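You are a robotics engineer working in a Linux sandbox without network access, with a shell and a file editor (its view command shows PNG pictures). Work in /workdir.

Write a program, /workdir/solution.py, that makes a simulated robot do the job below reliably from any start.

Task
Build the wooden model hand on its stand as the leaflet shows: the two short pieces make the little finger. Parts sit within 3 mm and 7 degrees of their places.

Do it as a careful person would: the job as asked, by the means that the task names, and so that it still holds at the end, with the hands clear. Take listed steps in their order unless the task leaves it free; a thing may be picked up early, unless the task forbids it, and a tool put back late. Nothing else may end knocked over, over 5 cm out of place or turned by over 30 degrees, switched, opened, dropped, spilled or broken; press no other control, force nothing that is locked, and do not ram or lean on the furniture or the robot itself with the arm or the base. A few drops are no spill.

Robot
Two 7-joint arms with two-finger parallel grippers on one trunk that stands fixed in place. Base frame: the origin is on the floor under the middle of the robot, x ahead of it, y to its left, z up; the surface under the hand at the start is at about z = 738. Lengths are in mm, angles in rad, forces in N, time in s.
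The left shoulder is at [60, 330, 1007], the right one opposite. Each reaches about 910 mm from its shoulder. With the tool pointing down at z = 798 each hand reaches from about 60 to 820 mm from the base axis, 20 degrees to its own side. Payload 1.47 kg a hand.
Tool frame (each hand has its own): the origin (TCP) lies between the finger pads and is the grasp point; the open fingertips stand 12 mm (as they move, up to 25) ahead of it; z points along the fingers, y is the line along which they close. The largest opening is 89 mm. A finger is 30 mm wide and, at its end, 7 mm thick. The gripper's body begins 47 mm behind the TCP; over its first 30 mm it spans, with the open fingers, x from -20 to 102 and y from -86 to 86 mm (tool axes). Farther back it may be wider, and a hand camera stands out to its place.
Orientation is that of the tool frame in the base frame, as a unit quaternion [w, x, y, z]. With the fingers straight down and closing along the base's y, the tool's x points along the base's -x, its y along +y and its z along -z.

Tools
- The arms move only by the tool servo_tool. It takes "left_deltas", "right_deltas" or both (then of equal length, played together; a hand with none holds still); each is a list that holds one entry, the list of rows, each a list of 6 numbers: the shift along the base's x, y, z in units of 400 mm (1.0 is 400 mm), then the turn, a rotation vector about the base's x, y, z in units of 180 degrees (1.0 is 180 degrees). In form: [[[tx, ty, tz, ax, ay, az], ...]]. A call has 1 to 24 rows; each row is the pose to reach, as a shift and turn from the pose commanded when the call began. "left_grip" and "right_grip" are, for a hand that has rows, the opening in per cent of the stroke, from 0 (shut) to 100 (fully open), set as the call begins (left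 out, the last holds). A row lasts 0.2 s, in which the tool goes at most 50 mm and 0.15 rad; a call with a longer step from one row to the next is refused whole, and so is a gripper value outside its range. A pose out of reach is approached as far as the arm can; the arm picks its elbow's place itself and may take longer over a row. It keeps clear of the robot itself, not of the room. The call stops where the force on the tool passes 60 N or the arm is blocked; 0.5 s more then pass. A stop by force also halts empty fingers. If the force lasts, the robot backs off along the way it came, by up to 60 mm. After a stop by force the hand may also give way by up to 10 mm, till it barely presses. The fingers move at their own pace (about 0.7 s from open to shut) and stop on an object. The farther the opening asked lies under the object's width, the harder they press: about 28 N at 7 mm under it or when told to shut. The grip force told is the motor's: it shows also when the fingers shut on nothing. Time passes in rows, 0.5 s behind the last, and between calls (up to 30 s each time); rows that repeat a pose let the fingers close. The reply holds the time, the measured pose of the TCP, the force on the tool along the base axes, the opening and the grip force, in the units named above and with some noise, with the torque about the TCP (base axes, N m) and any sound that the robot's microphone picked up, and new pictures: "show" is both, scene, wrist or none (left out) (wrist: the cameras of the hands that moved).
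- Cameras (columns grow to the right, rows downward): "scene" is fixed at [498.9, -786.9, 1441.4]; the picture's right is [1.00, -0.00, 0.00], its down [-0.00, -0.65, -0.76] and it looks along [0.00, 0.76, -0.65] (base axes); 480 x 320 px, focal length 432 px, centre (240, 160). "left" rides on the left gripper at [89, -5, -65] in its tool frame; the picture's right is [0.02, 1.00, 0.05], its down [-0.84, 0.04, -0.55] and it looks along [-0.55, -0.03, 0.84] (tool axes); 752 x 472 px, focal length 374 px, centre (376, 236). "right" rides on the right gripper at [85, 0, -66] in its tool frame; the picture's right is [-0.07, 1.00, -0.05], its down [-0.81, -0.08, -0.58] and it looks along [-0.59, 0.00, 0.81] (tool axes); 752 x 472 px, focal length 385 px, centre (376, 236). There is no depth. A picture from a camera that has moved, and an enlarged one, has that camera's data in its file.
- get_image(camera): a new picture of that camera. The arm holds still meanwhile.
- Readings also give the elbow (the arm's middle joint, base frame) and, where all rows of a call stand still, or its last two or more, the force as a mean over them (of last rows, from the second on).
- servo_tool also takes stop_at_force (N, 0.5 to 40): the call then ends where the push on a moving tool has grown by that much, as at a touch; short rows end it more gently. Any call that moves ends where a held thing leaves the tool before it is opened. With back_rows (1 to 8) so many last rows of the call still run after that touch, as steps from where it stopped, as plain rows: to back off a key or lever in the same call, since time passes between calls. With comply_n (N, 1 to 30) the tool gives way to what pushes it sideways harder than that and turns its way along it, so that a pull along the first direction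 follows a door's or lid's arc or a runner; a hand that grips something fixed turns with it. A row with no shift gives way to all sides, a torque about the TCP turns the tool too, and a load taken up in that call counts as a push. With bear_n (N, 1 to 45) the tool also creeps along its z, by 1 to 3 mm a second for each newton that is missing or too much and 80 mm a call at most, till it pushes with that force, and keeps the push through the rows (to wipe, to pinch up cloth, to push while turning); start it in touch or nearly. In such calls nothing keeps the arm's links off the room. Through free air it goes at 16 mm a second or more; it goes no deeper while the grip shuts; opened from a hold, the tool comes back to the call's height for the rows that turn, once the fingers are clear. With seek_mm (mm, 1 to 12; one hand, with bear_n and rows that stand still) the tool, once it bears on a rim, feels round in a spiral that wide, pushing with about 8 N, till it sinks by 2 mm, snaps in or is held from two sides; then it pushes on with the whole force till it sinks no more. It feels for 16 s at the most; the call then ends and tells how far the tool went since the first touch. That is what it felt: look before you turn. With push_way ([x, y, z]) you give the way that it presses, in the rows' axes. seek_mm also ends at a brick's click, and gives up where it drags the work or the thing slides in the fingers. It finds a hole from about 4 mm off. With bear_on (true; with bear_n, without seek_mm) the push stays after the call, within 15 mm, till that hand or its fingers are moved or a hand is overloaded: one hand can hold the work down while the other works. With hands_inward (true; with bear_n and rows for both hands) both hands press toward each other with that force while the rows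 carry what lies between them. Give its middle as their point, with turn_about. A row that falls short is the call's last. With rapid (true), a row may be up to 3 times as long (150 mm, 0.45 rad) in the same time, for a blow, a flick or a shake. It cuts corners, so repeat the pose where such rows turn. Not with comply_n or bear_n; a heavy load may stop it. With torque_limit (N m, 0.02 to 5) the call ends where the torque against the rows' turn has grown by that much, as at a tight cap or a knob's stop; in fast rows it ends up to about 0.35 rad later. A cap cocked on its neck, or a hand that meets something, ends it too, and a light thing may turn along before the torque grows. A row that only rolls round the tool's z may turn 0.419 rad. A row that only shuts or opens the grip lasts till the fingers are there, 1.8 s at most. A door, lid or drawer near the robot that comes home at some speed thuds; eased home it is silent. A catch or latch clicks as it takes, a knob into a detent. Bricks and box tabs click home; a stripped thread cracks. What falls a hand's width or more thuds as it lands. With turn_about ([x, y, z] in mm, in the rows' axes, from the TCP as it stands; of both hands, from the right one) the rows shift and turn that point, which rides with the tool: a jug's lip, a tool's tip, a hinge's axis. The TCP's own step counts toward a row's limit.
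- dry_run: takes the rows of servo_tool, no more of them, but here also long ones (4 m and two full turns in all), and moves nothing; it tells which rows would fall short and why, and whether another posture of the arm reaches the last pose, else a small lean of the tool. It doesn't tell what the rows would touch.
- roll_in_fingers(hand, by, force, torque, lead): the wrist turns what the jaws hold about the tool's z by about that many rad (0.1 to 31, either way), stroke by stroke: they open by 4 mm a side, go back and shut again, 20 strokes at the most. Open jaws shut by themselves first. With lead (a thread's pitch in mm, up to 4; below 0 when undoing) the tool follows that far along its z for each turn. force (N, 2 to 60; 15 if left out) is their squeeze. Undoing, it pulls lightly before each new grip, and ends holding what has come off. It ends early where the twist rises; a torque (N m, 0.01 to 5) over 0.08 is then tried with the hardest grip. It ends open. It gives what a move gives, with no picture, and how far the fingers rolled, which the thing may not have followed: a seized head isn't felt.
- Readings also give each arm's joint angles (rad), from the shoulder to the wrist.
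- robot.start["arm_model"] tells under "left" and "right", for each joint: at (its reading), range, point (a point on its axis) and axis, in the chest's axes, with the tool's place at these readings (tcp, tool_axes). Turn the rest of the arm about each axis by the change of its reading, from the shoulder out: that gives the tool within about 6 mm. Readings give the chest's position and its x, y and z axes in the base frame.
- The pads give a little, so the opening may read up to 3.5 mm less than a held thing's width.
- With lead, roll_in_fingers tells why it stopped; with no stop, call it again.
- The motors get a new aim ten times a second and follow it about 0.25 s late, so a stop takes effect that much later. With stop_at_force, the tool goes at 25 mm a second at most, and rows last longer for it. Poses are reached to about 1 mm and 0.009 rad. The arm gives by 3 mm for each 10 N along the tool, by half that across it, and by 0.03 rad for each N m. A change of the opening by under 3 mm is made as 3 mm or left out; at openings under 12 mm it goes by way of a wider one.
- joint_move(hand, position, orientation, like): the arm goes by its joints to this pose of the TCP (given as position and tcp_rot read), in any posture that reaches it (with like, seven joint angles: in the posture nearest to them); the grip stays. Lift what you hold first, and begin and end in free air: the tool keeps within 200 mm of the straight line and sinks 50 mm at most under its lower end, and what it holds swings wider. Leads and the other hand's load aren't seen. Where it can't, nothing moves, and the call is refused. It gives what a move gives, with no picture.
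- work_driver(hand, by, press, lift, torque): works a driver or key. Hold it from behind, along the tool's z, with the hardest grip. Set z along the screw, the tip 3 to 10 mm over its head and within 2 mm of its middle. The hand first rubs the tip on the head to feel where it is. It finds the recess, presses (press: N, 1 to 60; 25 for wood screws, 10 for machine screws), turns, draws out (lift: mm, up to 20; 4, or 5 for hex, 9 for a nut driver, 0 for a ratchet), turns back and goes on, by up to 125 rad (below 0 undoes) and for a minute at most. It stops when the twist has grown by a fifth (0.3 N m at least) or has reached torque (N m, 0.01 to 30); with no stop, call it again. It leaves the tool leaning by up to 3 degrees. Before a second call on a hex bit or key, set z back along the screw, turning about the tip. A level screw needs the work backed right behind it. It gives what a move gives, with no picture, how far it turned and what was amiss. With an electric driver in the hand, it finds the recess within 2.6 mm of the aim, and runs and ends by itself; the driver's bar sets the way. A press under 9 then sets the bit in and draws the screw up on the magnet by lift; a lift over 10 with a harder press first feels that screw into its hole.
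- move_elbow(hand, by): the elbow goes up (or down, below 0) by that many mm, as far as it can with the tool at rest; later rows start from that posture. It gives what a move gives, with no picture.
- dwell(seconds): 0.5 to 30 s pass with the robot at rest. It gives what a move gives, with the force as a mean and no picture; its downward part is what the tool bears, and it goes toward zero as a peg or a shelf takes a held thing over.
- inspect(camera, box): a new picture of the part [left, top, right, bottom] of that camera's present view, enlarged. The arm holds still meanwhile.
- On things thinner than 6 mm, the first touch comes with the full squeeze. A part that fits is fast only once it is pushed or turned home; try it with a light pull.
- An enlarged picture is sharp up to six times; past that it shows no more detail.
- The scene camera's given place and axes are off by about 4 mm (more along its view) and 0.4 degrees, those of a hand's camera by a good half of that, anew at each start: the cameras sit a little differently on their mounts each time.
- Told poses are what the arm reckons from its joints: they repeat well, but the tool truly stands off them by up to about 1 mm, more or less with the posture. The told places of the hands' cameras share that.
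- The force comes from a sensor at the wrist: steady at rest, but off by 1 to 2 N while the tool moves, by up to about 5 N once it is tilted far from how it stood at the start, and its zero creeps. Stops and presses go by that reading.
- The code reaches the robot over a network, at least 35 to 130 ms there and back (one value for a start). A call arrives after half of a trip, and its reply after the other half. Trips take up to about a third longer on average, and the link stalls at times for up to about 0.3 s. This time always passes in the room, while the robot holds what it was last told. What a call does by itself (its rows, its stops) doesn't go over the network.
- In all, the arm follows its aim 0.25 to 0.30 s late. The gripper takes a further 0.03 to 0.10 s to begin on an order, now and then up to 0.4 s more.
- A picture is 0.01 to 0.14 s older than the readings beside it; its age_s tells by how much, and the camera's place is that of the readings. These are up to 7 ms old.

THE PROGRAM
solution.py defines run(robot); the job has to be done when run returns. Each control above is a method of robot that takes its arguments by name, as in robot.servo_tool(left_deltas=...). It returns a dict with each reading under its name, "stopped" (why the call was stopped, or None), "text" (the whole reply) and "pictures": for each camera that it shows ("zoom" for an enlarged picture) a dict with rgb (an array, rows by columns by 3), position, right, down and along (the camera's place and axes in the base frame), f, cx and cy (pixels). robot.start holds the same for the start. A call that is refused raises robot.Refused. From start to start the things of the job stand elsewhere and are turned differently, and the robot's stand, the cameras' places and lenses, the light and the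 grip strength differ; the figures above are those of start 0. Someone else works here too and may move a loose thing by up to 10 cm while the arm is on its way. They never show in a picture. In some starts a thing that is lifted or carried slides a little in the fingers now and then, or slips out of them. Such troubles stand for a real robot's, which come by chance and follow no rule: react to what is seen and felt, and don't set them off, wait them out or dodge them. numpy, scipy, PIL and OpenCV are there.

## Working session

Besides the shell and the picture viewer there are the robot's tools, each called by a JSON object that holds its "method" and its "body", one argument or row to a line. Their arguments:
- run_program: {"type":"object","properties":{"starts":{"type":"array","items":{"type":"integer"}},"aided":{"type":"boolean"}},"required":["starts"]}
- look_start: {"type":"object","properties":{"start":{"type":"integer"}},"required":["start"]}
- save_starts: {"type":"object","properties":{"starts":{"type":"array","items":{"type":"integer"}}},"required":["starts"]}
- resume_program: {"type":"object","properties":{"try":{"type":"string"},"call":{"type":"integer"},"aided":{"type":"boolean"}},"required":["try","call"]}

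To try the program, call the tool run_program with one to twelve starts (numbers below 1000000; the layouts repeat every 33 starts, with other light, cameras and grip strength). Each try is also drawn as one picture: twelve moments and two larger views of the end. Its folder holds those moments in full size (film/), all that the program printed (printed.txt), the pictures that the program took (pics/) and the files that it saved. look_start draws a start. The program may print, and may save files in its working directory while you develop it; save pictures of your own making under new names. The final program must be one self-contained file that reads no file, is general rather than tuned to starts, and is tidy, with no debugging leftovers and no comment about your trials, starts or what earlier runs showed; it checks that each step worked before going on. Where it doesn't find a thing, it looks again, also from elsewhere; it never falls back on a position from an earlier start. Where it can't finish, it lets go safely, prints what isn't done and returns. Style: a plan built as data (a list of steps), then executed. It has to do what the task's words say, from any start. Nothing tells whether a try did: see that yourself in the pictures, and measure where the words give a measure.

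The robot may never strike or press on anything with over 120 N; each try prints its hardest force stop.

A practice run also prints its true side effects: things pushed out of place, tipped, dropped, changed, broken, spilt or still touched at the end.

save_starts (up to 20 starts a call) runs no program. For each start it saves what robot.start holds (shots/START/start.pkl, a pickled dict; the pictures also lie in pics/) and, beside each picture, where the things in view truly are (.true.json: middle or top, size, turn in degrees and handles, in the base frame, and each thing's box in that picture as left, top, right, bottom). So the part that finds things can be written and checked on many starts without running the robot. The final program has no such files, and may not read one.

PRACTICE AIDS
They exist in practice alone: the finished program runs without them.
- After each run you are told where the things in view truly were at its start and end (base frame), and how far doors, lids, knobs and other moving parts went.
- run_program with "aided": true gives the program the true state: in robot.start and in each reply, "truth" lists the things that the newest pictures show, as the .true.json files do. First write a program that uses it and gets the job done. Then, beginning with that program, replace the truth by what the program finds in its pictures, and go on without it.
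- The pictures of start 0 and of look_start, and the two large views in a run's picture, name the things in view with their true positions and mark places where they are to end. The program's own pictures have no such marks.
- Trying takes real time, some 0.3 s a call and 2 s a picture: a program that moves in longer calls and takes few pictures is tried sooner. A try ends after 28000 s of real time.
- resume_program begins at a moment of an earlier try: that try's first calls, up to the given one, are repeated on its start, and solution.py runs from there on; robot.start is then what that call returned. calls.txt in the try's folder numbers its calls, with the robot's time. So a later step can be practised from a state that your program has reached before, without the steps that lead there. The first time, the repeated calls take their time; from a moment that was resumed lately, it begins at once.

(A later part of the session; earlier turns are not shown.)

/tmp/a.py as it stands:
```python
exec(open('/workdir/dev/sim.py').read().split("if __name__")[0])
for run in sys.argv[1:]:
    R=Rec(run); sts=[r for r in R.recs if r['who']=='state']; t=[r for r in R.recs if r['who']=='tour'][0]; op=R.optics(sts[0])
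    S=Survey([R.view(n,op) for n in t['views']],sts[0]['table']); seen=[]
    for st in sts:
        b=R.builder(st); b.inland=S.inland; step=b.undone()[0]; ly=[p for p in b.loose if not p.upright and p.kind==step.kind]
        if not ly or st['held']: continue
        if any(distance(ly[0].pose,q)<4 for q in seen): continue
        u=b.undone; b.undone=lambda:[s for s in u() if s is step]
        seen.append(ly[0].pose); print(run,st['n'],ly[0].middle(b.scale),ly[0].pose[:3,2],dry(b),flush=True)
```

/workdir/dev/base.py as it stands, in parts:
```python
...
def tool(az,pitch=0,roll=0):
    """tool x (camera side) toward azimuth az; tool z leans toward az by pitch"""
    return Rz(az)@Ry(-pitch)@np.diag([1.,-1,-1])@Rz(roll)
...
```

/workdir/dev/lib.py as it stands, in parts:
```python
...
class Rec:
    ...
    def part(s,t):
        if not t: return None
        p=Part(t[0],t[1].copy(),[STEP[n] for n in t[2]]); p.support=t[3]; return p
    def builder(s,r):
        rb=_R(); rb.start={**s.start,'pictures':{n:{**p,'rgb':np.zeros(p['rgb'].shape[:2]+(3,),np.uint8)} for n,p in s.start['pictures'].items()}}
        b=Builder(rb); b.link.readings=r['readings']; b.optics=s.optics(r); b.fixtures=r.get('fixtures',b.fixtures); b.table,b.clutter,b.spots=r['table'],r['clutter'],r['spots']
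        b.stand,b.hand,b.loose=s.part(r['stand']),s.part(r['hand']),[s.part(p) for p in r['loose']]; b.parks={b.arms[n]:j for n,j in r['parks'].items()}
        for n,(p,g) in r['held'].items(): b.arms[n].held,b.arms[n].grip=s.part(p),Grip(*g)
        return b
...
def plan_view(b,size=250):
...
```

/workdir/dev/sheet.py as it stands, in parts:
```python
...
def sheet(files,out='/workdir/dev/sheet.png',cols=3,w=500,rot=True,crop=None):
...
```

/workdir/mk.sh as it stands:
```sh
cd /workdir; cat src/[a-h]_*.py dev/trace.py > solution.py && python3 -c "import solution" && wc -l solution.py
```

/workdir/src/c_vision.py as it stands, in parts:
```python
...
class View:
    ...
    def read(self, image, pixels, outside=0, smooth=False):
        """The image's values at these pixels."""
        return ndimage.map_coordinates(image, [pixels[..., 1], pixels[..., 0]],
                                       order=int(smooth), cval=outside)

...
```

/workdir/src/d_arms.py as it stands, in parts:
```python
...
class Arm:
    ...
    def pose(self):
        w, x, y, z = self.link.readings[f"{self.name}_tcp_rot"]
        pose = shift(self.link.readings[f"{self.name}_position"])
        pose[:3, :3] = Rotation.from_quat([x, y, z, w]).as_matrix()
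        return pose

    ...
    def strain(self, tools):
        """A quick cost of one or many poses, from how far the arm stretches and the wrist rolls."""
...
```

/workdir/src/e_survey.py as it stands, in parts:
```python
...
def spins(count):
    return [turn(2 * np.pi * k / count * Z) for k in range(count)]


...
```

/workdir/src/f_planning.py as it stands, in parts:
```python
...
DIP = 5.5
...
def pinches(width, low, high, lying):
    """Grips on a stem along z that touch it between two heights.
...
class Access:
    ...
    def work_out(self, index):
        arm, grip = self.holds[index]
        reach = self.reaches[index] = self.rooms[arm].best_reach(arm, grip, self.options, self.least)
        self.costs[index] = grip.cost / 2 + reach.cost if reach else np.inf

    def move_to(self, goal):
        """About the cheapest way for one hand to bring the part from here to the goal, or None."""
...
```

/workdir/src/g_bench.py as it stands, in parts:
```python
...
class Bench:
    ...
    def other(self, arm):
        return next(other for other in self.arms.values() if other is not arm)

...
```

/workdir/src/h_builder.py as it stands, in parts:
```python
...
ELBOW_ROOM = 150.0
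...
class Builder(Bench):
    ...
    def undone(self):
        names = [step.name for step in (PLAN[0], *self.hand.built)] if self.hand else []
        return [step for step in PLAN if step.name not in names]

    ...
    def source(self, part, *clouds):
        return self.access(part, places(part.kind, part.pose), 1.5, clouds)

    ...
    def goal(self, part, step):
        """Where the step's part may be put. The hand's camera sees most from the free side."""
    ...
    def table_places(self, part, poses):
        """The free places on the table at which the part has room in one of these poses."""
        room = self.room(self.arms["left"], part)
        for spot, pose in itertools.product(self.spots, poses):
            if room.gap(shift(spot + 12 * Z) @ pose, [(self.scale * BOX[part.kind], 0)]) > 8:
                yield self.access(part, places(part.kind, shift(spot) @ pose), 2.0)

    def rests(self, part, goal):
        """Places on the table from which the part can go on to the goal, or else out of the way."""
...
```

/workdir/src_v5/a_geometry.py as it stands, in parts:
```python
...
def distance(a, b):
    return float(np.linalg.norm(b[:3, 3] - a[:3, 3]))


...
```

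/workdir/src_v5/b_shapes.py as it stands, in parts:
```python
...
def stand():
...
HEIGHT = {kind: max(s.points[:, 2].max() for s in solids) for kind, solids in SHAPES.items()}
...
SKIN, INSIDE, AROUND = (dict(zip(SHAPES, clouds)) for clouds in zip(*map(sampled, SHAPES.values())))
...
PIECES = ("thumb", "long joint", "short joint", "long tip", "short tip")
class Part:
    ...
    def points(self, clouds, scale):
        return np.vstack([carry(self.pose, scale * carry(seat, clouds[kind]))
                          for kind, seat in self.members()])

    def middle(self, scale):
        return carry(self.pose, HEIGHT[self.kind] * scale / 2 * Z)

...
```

```bash
cd /workdir && cat > /tmp/b.py <<'E'
exec(open('/workdir/dev/sim.py').read().split("if __name__")[0])
R=Rec('027_start352'); sts=[r for r in R.recs if r['who']=='state']
for st in sts:
    if st['n'] not in (451,536,710): continue
    b=R.builder(st); step=b.undone()[0]; p=b.loose[0]
    print(st['n'],b.table,b.scale,p.kind,p.middle(b.scale),p.pose[:3,2],'low',p.points(SKIN,b.scale)[:,2].min()-b.table)
    src=b.source(p); goal=b.goal(p,step)
    for i,(arm,g) in enumerate(src.holds):
        if np.isinf(src.costs[i]): continue
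        src.work_out(i)
        if src.reaches[i]:
            goal.work_out(i)
            print(arm.name,round(g.cost,1),g.width.round(1),g.tool[:3,3],g.tool[:3,2],src.costs[i].round(1),goal.costs[i].round(1))
    print('spots',np.array(b.spots)[:,:2].tolist())
    print([r.options[0].pose[:3,3] for r in b.rests(p,goal)][:5])
E
python3 /tmp/b.py; grep -n "slide\|def " src/d_arms.py | head -60
```

```text
451 743.1424908281896 1.0575868386074125 short tip [381.5  129.88 750.95] [ 0.23  0.97 -0.06] low 0.11159209194897812
left 1.3 15.9 [18.56  0.   31.77] [-0.64 -0.   -0.77] 2.5 inf
left 0.9 15.9 [-20.15   0.    26.3 ] [ 0.87 -0.   -0.5 ] 1.9 inf
left 0.9 15.9 [20.15  0.   26.3 ] [-0.87 -0.   -0.5 ] 1.7 inf
left 1.3 15.9 [18.56  0.   27.56] [-0.64 -0.   -0.77] 1.4 inf
left 2.5 15.9 [-20.15   0.    16.33] [ 0.87 -0.    0.5 ] 2.6 inf
right 2.5 15.9 [-20.15   0.    16.33] [ 0.87 -0.    0.5 ] 2.2 inf
spots [[420.0, 32.0], [532.0, -116.0], [564.0, 8.0], [612.0, -188.0], [552.0, 108.0], [772.0, -20.0], [660.0, 184.0]]
[]
536 743.1424908281896 1.0575874956545972 short tip [451.5   85.75 751.14] [-0.68  0.73 -0.05] low 0.396898133987861
spots [[480.0, -8.0], [564.0, -44.0], [388.0, 40.0], [532.0, 68.0], [576.0, -136.0], [648.0, -80.0], [660.0, -172.0]]
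[]
710 743.1424908281896 1.057589017381982 short tip [521.79  85.9  751.49] [-0.66  0.75 -0.06] low 0.6915078402475956
left 7.3 38.3 [19.94  3.51 19.14] [-0.92  0.39  0.  ] 4.2 inf
left 7.3 38.3 [19.94  3.51 19.14] [-0.92  0.39  0.  ] 4.5 inf
left 7.7 38.3 [19.73 -4.53 19.14] [-0.7   0.72  0.  ] 4.5 inf
right 1.3 15.9 [18.56  0.   31.77] [-0.64 -0.   -0.77] 1.8 inf
right 1.3 15.9 [18.56  0.   27.56] [-0.64 -0.   -0.77] 1.8 inf
right 1.4 15.9 [18.56  0.   39.42] [-0.64 -0.   -0.77] 2.0 inf
right 7.3 38.3 [19.94  3.51 19.14] [-0.92  0.39  0.  ] 4.0 inf
right 7.7 38.3 [19.73 -4.53 19.14] [-0.7   0.72  0.  ] 4.2 inf
spots [[480.0, 0.0], [544.0, -64.0], [408.0, 56.0], [636.0, -72.0], [584.0, -148.0], [676.0, -156.0], [728.0, -56.0]]
[]
18:    def __init__(self, robot):
22:    def call(self, control, **arguments):
35:    def __init__(self, link, name):
56:    def pose(self):
63:    def joints(self):
67:    def opening(self):
70:    def frames(self, joints):
82:    def skeleton(self, joints):
88:    def hulls(self):
95:    def beyond_grip(self, points, eye):
100:    def strain(self, tools):
109:    def slope(self, joints, goal):
115:    def posture(self, goal):
139:    def withdrawn(self, joints, height, pull):
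149:    def aimed(self, eye, target, roll=0.0):
157:    def lookouts(self, eye, target):
161:    def hold(self, part, width):
164:    def moved(self, reply):
173:    def servo(self, rows, **options):
177:    def slide(self, goal, pace=20.0, force=None):
188:    def set_opening(self, width):
192:    def swing(self, joints, halvings=2):
```

```bash
cd /workdir && cat src/d_arms.py && cat > /tmp/b2.py <<'E'
exec(open('/workdir/dev/sim.py').read().split("if __name__")[0])
R=Rec('027_start352'); sts=[r for r in R.recs if r['who']=='state']
ims=[]
for st in sts:
    if st['n'] not in (451,536,710): continue
    b=R.builder(st); ims.append(cv2.resize(plan_view(b)[120:340,100:380],None,fx=2,fy=2,interpolation=cv2.INTER_NEAREST))
cv2.imwrite('/workdir/dev/sheet.png',np.hstack(ims))
E
python3 /tmp/b2.py; ls runs/027_start352/ runs/027_start352/film
```

```text
# -------------------------------------------------------------------- arms

STROKE = 88.7
EASY_POSTURE = np.array([0, 0, 0, 1.7, 0, 1.3, 0])
SKEW = np.cross(np.eye(3)[:, None], -np.eye(3))

# A grip's tool pose is given in the frame of the part.
Grip = namedtuple("Grip", "cost tool width")


class Setback(Exception):
    """A step did not go as planned; it may be tried anew."""


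class Link:
    """The robot's controls and its latest readings."""

    def __init__(self, robot):
        self.robot = robot
        self.readings = robot.start

    def call(self, control, **arguments):
        try:
            reply = getattr(self.robot, control)(**arguments)
        except self.robot.Refused as refusal:
            raise Setback(f"{control} was refused: {refusal}") from None
        if "left_position" in reply:
            self.readings = reply
        return reply


class Arm:
    """One arm: its readings, its kinematics and its plain moves."""

    def __init__(self, link, name):
        self.link, self.name = link, name
        start = link.robot.start
        model = start["arm_model"][name]
        chest = np.array(start["chest position"], float)
        self.zero = np.array(model["at"])
        self.limits = np.array(model["range"]) + [0.12, -0.12]
        self.limits[3] = [0.72, 2.75]
        self.points = np.array(model["point"]) + chest
        self.axes = unit(np.array(model["axis"], float))
        self.skews = np.einsum("ji,ikl->jkl", self.axes, SKEW)
        self.tool = shift(model["tcp"] + chest)
        self.tool[:3, :3] = Rotation.from_matrix(np.array(model["tool_axes"]).T).as_matrix()
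        self.shoulder = self.points[0]
        self.side = np.sign(self.shoulder[1])
        self.mount = inverse(self.pose) @ camera_pose(start["pictures"][name])
        self.held = None
        self.grip = None
        self.shunned, self.trail = [], []

    @property
    def pose(self):
        w, x, y, z = self.link.readings[f"{self.name}_tcp_rot"]
        pose = shift(self.link.readings[f"{self.name}_position"])
        pose[:3, :3] = Rotation.from_quat([x, y, z, w]).as_matrix()
        return pose

    @property
    def joints(self):
        return np.array(self.link.readings[f"{self.name}_joint angles"], float)

    @property
    def opening(self):
        return self.link.readings[f"{self.name}_opening"]

    def frames(self, joints):
        """The tool's pose, and a point and the axis of each joint."""
        a = (joints - self.zero)[:, None, None]
        turns = np.eye(3) + np.sin(a) * self.skews + (1 - np.cos(a)) * (self.skews @ self.skews)
        chain = np.tile(np.eye(4), (7, 1, 1))
        chain[:, :3, :3] = turns
        chain[:, :3, 3] = self.points - np.einsum("jkl,jl->jk", turns, self.points)
        for j in range(1, 7):
            chain[j] = chain[j - 1] @ chain[j]
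        points = np.einsum("jkl,jl->jk", chain[:, :3, :3], self.points) + chain[:, :3, 3]
        return chain[6] @ self.tool, points, np.einsum("jkl,jl->jk", chain[:, :3, :3], self.axes)

    def skeleton(self, joints):
        """Points along the middle of the links, from the shoulder to the flange."""
        tool, points, _ = self.frames(joints)
        knots = [points[0], points[3], points[4], carry(tool, -250 * Z), carry(tool, -200 * Z)]
        return np.vstack([np.linspace(a, b, n) for a, b, n in zip(knots, knots[1:], (6, 8, 3, 2))])

    def hulls(self):
        """Convex solids that enclose the arm as it stands, each with a margin."""
        hand = [(carry(self.pose, corners(*box)), 1.0 if i < 2 else 3.0)
                for i, box in enumerate(hand_boxes(self.opening))]
        bones = self.skeleton(self.joints)
        return hand + [(bones[i:i + 2], 62.0) for i in range(len(bones) - 1)]

    def beyond_grip(self, points, eye):
        """Whether the points lie on the far side of what the fingers hold, as seen from the eye."""
        side = carry(inverse(self.pose), eye)[1]
        return abs(side) > 60 and np.all(carry(inverse(self.pose), points)[:, 1] * side < 0)

    def strain(self, tools):
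        """A quick cost of one or many poses, from how far the arm stretches and the wrist rolls."""
        x, z, tcp = (tools[..., :3, column] for column in (0, 2, 3))
        out = tcp - 247 * z - self.shoulder
        across = unit(out - np.sum(out * z, -1, keepdims=True) * z)
        stretch = np.linalg.norm(out - 76 * across, axis=-1)
        roll = np.arccos(np.clip(np.sum(unit(across + 0.5 * Z) * x, -1), -1, 1))
        return np.where(stretch > 640, np.inf, (np.maximum(stretch - 540, 0) / 70) ** 2 + 0.15 * roll ** 2)

    def slope(self, joints, goal):
        """How the tool's pose changes with the joints, and how far it is from the goal."""
        tool, points, axes = self.frames(joints)
        move, rotvec = between(tool, goal)
        return np.vstack([np.cross(axes, tool[:3, 3] - points).T / 300, axes.T]), np.r_[move / 300, rotvec]

    def posture(self, goal):
        """Joint angles for this pose with the elbow up, or None."""
        hand = carry(goal, [[0, 0, 20], [100, 0, -80], [0, 0, -200]]) - self.shoulder
        if np.isinf(self.strain(goal)) or np.hypot(*hand.T[:2]).min() < 150:
            return None
        rest = EASY_POSTURE.copy()
        rest[0] = self.axes[0, 2] * heading(carry(goal, -247 * Z) - self.shoulder)
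        joints = rest.copy()
        weights = np.array([0.3, 0, 0.6, 0, 0.15, 0, 0])
        for count in range(40):
            slope, error = self.slope(joints, goal)
            if count > 10 and np.abs(error).max() < 3e-4:
                joints[6] = (joints[6] + np.pi) % (2 * np.pi) - np.pi
                inside = np.all((joints > self.limits[:, 0]) & (joints < self.limits[:, 1]))
                nimble = np.linalg.svd(slope, compute_uv=False)[-1] > 0.11
                shunned = any(np.abs(joints - other).max() < 0.4 for other in self.shunned)
                return joints if inside and nimble and not shunned else None
            solver = np.linalg.solve(slope @ slope.T + 1e-4 * np.eye(6), slope).T
            ease = weights * (rest - joints) * (count < 10)
            step = solver @ (error - slope @ ease) + ease
            joints += step * min(1, 0.6 / max(np.abs(step).max(), 1e-9))
            joints[3] = max(joints[3], 0.55)
        return None

    def withdrawn(self, joints, height, pull):
        """The nearest posture that has the TCP at least this high, and so much nearer to the trunk."""
        goal = self.frames(joints)[0]
        goal[:3, 3] = [*goal[:2, 3] - pull * unit(goal[:2, 3]), max(goal[2, 3], height)]
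        for _ in range(6):
            slope, error = self.slope(joints, goal)
            step = slope.T @ np.linalg.solve(slope @ slope.T + 0.003 * np.eye(6), error)
            joints = np.clip(joints + 0.8 * step, *self.limits.T)
        return joints

    def aimed(self, eye, target, roll=0.0):
        """The tool's pose that has the camera look from the eye at the target."""
        along = unit(target - eye)
        right = unit(np.cross(along, Z + 0.5 * X))
        pose = shift(eye)
        pose[:3, :3] = np.array([right, np.cross(along, right), along]).T
        return pose @ turn(roll * Z) @ inverse(self.mount)

    def lookouts(self, eye, target):
        away = unit((eye - self.shoulder) * [1, 1, 0])
        return (self.aimed(eye + out * away, target, roll) for out in (0, 40, -40, 90, -100) for roll in (0, 0.8, -0.8))

    def hold(self, part, width):
        self.held, self.grip = part, Grip(0, inverse(part.pose) @ self.pose, width)

    def moved(self, reply):
        """Carries the held part's pose along, and notices if it is gone."""
        if self.held:
            self.held.pose = self.pose @ inverse(self.grip.tool)
            if self.opening < 1.2:
                part, self.held = self.held, None
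                raise Setback(f"the {part.kind} is no longer in the fingers")
        return reply["stopped"]

    def servo(self, rows, **options):
        rows = [[float(v) for v in np.r_[move / 400, rotvec / np.pi]] for move, rotvec in rows]
        return self.moved(self.link.call("servo_tool", **{f"{self.name}_deltas": [rows]}, **options))

    def slide(self, goal, pace=20.0, force=None):
        """Goes straight to the goal, by pace mm a row; returns why it stopped, if it did."""
        move, rotvec = between(self.pose, goal)
        if np.linalg.norm(rotvec) < 0.009:
            rotvec = np.zeros(3)
        count = int(np.clip(np.ceil(max(np.linalg.norm(move) / pace,
                                        np.linalg.norm(rotvec) / 0.1)), 1, 23))
        shares = [*np.arange(1, count + 1) / count, 1.0]
        options = {"stop_at_force": force} if force else {}
        return self.servo([(move * s, rotvec * s) for s in shares], **options)

    def set_opening(self, width):
        percent = float(np.clip(100 * width / STROKE, 0, 100))
        self.servo([(np.zeros(3), np.zeros(3))] * 3, **{f"{self.name}_grip": percent})

    def swing(self, joints, halvings=2):
        """Goes by the joints to this posture, in shorter legs if the robot refuses a long one."""
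        goal = self.frames(joints)[0]
        x, y, z, w = Rotation.from_matrix(goal[:3, :3]).as_quat().tolist()
        self.trail = [*self.trail[-5:], self.joints, joints]
        try:
            reply = self.link.call("joint_move", hand=self.name, position=goal[:3, 3].tolist(),
                                   orientation=[w, x, y, z], like=joints.tolist())
        except Setback:
            if not halvings:
                raise
            self.swing((self.joints + joints) / 2, halvings - 1)
            self.swing(joints, halvings - 1)
            return
        stopped = self.moved(reply)
        if distance(self.pose, goal) > 10:
            raise Setback(f"the {self.name} arm fell short: {stopped}")


runs/027_start352/:
calls.txt
film
film.png
pics
printed.txt
rec.pkl
solution.py

runs/027_start352/film:
00_0s.png
01_38s.png
02_77s.png
03_157s.png
04_249s.png
05_351s.png
06_489s.png
07_675s.png
08_888s.png
09_1107s.png
10_1294s.png
11_1502s.png
```

View /workdir/dev/sheet.png

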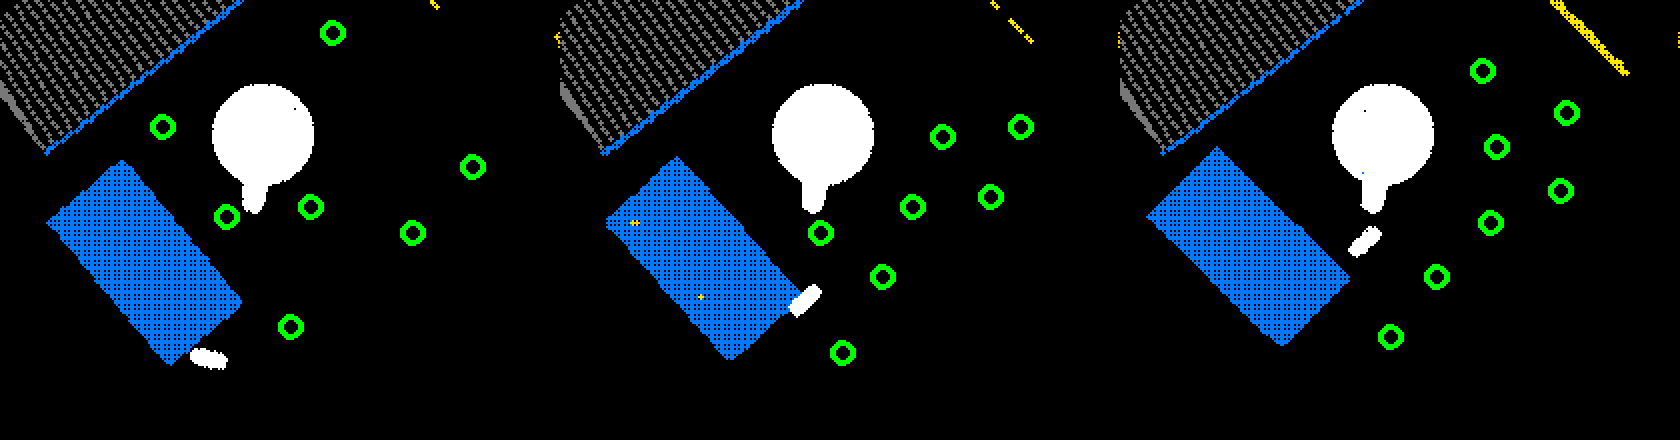

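```bash
cd /workdir && cat > /tmp/e.py <<'E'
import sys; sys.path.insert(0,'/workdir/dev'); from ed import sub
sub('d',('''# A grip's tool pose is given in the frame of the part.
Grip = namedtuple("Grip", "cost tool width")''','''# A grip's tool pose is given in the frame of the part. In a scant grip the pads reach so little
# past the part's middle that they would miss it if the table stopped them early.
Grip = namedtuple("Grip", "cost tool width scant", defaults=[False])'''))
sub('f',('''def pinches(width, low, high, lying):
    """Grips on a stem along z that touch it between two heights.

    If it is lying, the table may stop the fingers early, so the pads have to reach well past it.
    """''','''def pinches(width, low, high):
    """Grips on a stem along z that touch it between two heights."""'''),
('''        scant = lying and min(beside.max(), -beside.min()) < DIP
''',''),
('Grip(np.inf if scant else 0.5 * pitch ** 2 + weakness, tool, width)','Grip(0.5 * pitch ** 2 + weakness, tool, width, min(beside.max(), -beside.min()) < DIP)'),
('def grips_on(kind, scale, lying):','def grips_on(kind, scale):'),
('share * HEIGHT[kind], top]), lying)]','share * HEIGHT[kind], top]))]'),
('np.array([32, 37, 60]), lying)','np.array([32, 37, 60]))'),
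('np.array([5.8, 2.5, 10.2]), lying)','np.array([5.8, 2.5, 10.2]))'),
('''    return arm.strain(np.array([place.pose for place in options]) @ grip.tool) + [place.cost for place in options]''',
'''    costs = [np.inf if grip.scant and place.dip else place.cost for place in options]
    return arm.strain(np.array([place.pose for place in options]) @ grip.tool) + costs'''))
sub('h',('grips_on(part.kind, self.scale, not part.upright)','grips_on(part.kind, self.scale)'),
('''        standing = None
        for rest in self.table_places(part, spins(1 if part.kind in PIECES else 6)):
            if rest.move_to(goal) if goal else distance(rest.options[0].pose, self.stand.pose) > ELBOW_ROOM:
''','''        busy = [self.stand, *(other for other in self.loose if not other.upright and other is not part)]
        standing = None
        for rest in self.table_places(part, spins(1 if part.kind in PIECES else 6)):
            apart = min(np.linalg.norm(rest.options[0].pose[:3, 3] - other.middle(self.scale)) for other in busy)
            if rest.move_to(goal) if goal else apart > ELBOW_ROOM:
'''))
E
python3 /tmp/e.py; sh mk.sh; python3 /tmp/a.py 027_start352 027_start346 027_start344 027_start356
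```

```text
2193 solution.py
027_start352 105 [ 679.38 -215.76  759.5 ] [ 0.64 -0.76 -0.1 ] ok   2s j3 r90p_/10.2
027_start352 243 [351.92  86.62 753.48] [ 0.29 -0.96 -0.03] ok   1s j4 l60_/1.3
027_start352 451 [381.5  129.88 750.95] [ 0.23  0.97 -0.06] ok   22s j8 l60_/2.9>REST l20/5.3
027_start352 493 [411.58 104.37 750.49] [-0.2   0.98 -0.05] ok   25s j7 PUSHl[ 99. -99.] l40_/3.6>REST l20/5.3
027_start352 536 [451.5   85.75 751.14] [-0.68  0.73 -0.05] ok   34s j11 PUSHl[-92.  38.] r60_/2.1>REST l20/5.3
027_start352 577 [410.04  99.38 751.2 ] [-0.19  0.98 -0.04] ok   39s j13 l60_/2.5>LAY r40_/3.5>REST l20/5.3
027_start352 619 [435.56  73.82 750.48] [-0.13  0.99 -0.05] ok   41s j9 l60_/2.8>LAY l60_/2.3>REST l20/5.3
027_start352 667 [473.77  96.41 750.94] [-1.    0.03 -0.07] ok   25s j12 PUSHr[60.  0.] r60_/2.7>REST l20/5.3
027_start352 710 [521.79  85.9  751.49] [-0.66  0.75 -0.06] ok   21s j10 r40_/4.1>REST l20/5.3
027_start352 753 [481.76  13.17 751.76] [-0.59  0.8  -0.05] ok   23s j11 r60_/2.0>REST l20/5.7
027_start352 794 [469.7  -27.58 751.53] [-0.84  0.53 -0.05] ok   27s j10 r60_/2.1>REST l20/5.5
027_start352 836 [480.22 -38.14 750.69] [-0.87  0.49 -0.05] ok   26s j8 l40_/3.4>REST l20/5.5
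027_start346 106 [569.82  61.23 760.09] [-0.99  0.14 -0.02] ok   32s j12 r20/0.8>REST l0/2.9>REST PUSHl[-23. -55.] PUSHl[ 55. -23.] l75p_/9.9
027_start344 100 [ 603.14 -404.12  761.5 ] [ 0.93 -0.37 -0.1 ] ok   35s j13 r60/3.5>REST PUSHr[-54. 129.] r90p_/8.1>REST r20/0.6
027_start344 166 [ 563.62 -283.45  761.12] [ 0.83 -0.54 -0.1 ] ok   38s j7 r90p_/8.3>REST r0/1.0
027_start344 335 [417.88  27.01 754.49] [ 0.97  0.26 -0.02] ok   4s j4 r40/2.1
palm: no grip on the palm is in reach
027_start356 133 [777.53  31.93 770.89] [1.   0.08 0.03] FAIL 11s j10 l20/0.1>REST PUSHl[-42.  42.] PUSHl[-42.  42.] l0/0.1>REST PUSHl[ 23. -55.]
palm: no grip on the palm is in reach
027_start356 209 [782.97  37.   769.78] [1.   0.05 0.08] FAIL 8s j0 
```

```bash
cd /workdir && (python3 dev/sim.py $(seq 0 2 32) > /tmp/s0.txt 2>&1 & python3 dev/sim.py $(seq 1 2 32) > /tmp/s1.txt 2>&1; wait); cat /tmp/s0.txt /tmp/s1.txt | sort -n | cut -c1-170
```

```text
0 ok   11s j25 r0/1.7 r0/0.3 r0/0.3 r0/0.7 r0/0.7 r0/1.6 r20/0.3 r20/0.8 r20/1.0 r0/0.9
1 ok   43s j32 r20p/8.2 r40/0.4 r20/0.5 r0/0.8 r20/1.5 r40/4.1 r20/0.5 l20/1.3 r20/1.6 l0/1.5
2 ok   25s j35 l40/0.8 r20/0.1 r40/0.6 l20/1.8 l20/2.1 l20/2.9 r20/0.5 l40/1.7 l20/1.7 r40/0.3>REST l20/1.9
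3 ok   24s j36 r20p/7.3 l40/0.4 l20/0.5 l20/1.2 r20/1.9 l20/6.2 l60_/2.1 r0/1.1 r0/1.2 r40/2.7
4 ok   37s j30 r20/1.2 l0/0.1 l0/0.3 r0/0.8 r0/1.1 r20/3.6 l20/0.1 l20/0.8 r0/0.9 r0/1.3
5 ok   12s j33 l40/0.7 r60/1.4 l40/1.6 l60/2.0 l40/1.9 l20/4.2 r60/1.3 l60/1.8 l40/1.8 l40/2.3
6 ok   29s j30 r60/4.4 l40/1.2 l20/0.2 l20/0.7 l0/1.7 l0/1.5 l0/0.1 l0/0.4 l20/0.9 l0/0.8
7 ok   16s j37 l60/3.0 r40/0.4 l0/0.1 l0/0.8 l20/1.6 l0/2.4 l20/0.1 l0/0.6 l20/1.1 l0/1.7
8 ok   15s j28 r20/1.2 r20/0.6 r40/0.8 r0/1.3 r0/1.5 l20/3.5 r20/0.4 r0/1.5 r0/1.5 r0/1.7
9 ok   29s j34 l60/2.2 l40/0.7 l0/0.3 l20/1.2 l20/2.7 l0/1.4 l0/0.3 l20/1.1 l20/2.4 l60_/1.7>REST l0/0.8
10 ok   24s j32 l40/0.9 r40/0.5 r40/1.1 l0/1.4 l0/1.5 l0/2.7 l20/1.0 l0/1.4 l40/1.7 l0/1.4
11 ok   23s j25 r20p/6.6 r20/0.2 r20/0.2 r20/0.8 r0/1.4 r0/3.5 r20/0.1 r20/0.9 r20/1.0 r0/2.0
12 ok   15s j29 r0/0.7 r0/0.4 r0/0.4 r0/0.9 l0/1.3 r0/2.7 l90_/4.4 r0/0.7 r0/0.8 r0/1.1
13 ok   27s j36 r20/1.0 l20/0.1 l40/0.5 r40/1.7 r20/1.7 r60/4.2 l40/0.4 r40/1.6 r40/1.7 r40/3.1
14 ok   25s j32 r20/0.7 r20/0.1 r0/0.5 r0/1.0 r40/2.1 r0/1.5 r0/0.4 r0/0.8 r0/0.6 r0/0.8
15 ok   30s j36 r20/0.7 r40/0.6 l40/0.5 r0/1.2 r60/4.3 r20/3.3 l20/0.5 r0/1.3 r0/1.2 r0/1.4
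16 ok   26s j38 r60/2.8 r20/0.2 l40/0.6 r40/1.9 r40/4.7 l20/8.3 r40/0.3 r40/1.9 l60/3.5 l40/4.9
17 ok   18s j30 r0/0.8 r20/0.2 r0/0.7 l20/2.0 l20/2.4 r0/2.0 r20/0.3 l20/1.5 l20/1.5 r0/1.4
18 ok   50s j28 r0p/6.0 r20/0.1 r0/0.9 r0/1.3 r0/1.3 r0/2.2 l40/0.8 r0/1.2 r0/1.3 r20/2.6
19 ok   16s j29 r60p/8.6 r40/0.4 r40/0.6 r0/1.6 r20/2.7 r0/2.7 r20/0.4 r20/2.1 r0/2.2 r0/2.9
20 ok   28s j35 l0/2.2 l40/0.3 r40/0.6 l0/1.3 l40/2.3 l20/4.0 r40/0.6 l0/1.2 l0/1.2 l0/1.6
21 ok   21s j29 l0/1.0 l20/0.3 l0/0.3 l0/1.1 l0/1.6 l20/7.2 l0/0.1 l0/0.7 l20/1.1 l0/1.7
22 ok   12s j33 r40p/7.1 l60/0.7 l20/0.9 l20/1.6 l0/1.4 r20/2.5 r40/1.0 l20/1.3 l20/1.5 l0/1.4
23 ok   9s j26 r60p/7.6 r60/0.8 r20/1.0 r0/1.6 r20/1.7 r0/2.0 r20/1.0 r20/1.4 r20/1.7 r0/1.4
24 ok   44s j27 l40/0.5 l40/0.3 l0/0.9 l0/1.5 l20/2.1 l0/2.5 l0/1.0 l0/1.3 l20/1.7 l20/1.9
25 ok   18s j33 r40/0.9 l40/0.5 l40/0.7 r40/1.9 r40/2.2 r20/4.2 l40/0.5 r40/1.6 r40/1.7 r20/1.9
26 ok   12s j39 r20/2.0 r60/0.8 r40/1.2 l40/1.6 r40/1.7 l40/3.2 r40/1.0 l40/1.5 r40/1.6 l20/1.7
27 ok   29s j30 l20/2.1 l40/0.5 l0/0.9 l0/1.3 l0/1.3 l0/2.4 r40/0.9 l0/1.1 l40/1.8 l40/2.6
28 ok   19s j31 r20/1.9 r0/0.3 r20/0.5 r20/1.3 r20/3.3 r20/5.9 r40/0.4 r20/1.4 r20/2.3 l75/4.4
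29 ok   32s j33 r20/0.7 r40/0.6 r40/0.8 r0/1.2 l40/3.1 l0/3.1 r20/0.4 r0/1.3 r0/1.2 l0/1.5
30 ok   11s j26 r0/0.6 r0/0.3 r0/0.6 r0/1.0 l0/1.5 r0/1.7 r0/0.4 r0/0.6 r0/0.7 r0/1.1
31 ok   9s j28 l60p/8.3 l0/0.3 l20/0.6 l0/0.8 l0/0.8 l0/2.0 l20/0.4 l0/0.7 l0/0.7 l0/1.1
32 ok   12s j32 l40/0.6 r40/0.4 r0/0.9 r0/1.2 l40/1.9 r20/2.9 r0/0.9 r0/1.2 r0/1.2 r0/1.6
```

```bash
cd /workdir && sh mk.sh && rm -rf src_v6 && cp -r src src_v6 && grep -c FAULTS solution.py; df -h /workdir | tail -1; cat dev/sum.py
```

```text
2193 solution.py
0
/dev/vda        252G  6.8G   75G   9% /
# sum.py RUN : one short report per try of that run number
import sys,glob,re,shutil,numpy as np
for d in sorted(sum((glob.glob(f'/workdir/runs/{int(a):03d}_*') for a in sys.argv[1:]),[])):
    shutil.rmtree(d+'/pics',ignore_errors=True)
    L=[l.rstrip() for l in open(d+'/printed.txt') if l.strip()]
    def sup(who,i=0):
        seen={}
        for l in L:
            if f'   {who} ' in l:
                v=re.findall(r' (\d\.\d\d) e-?\d+ d\[',l); n=int(l[1:].split()[0])
                if len(v)>i: seen[n]=max(seen.get(n,0),float(v[i]))
        n=min(seen,key=seen.get,default=0); return f'{seen.get(n,0):.2f}@{n}'
    sv=[float(m) for l in L for m in re.findall(r' m(\d\.\d\d) s',l) if 'stand' not in l and 'palm' not in l]
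    print('==',d.split('/')[-1],L[-1],L[-2][:60],'| surveys',sum('SURVEY' in l for l in L),'merit',min(sv,default=0),'id',sup('identify'),'pick',sup('pick'),'held',sup('sight'),'base',sup('sight',1),'sits',sup('sits'),'rests',sum('PUT None' in l for l in L),'watch',sum(' watch ' in l for l in L))
    ev=[l for l in L[:-2] if not l.startswith(('[','     ')) or re.search('STOP|SEEK|SOUND|REFUSED',l)]
    for l in ev[:9]: print('    ',re.sub('the force on the tool changed.*','force',re.sub('SEEK.*','SEEK',l))[:130])
    if len(ev)>9: print('     ...',len(ev),ev[-1][:200])
```

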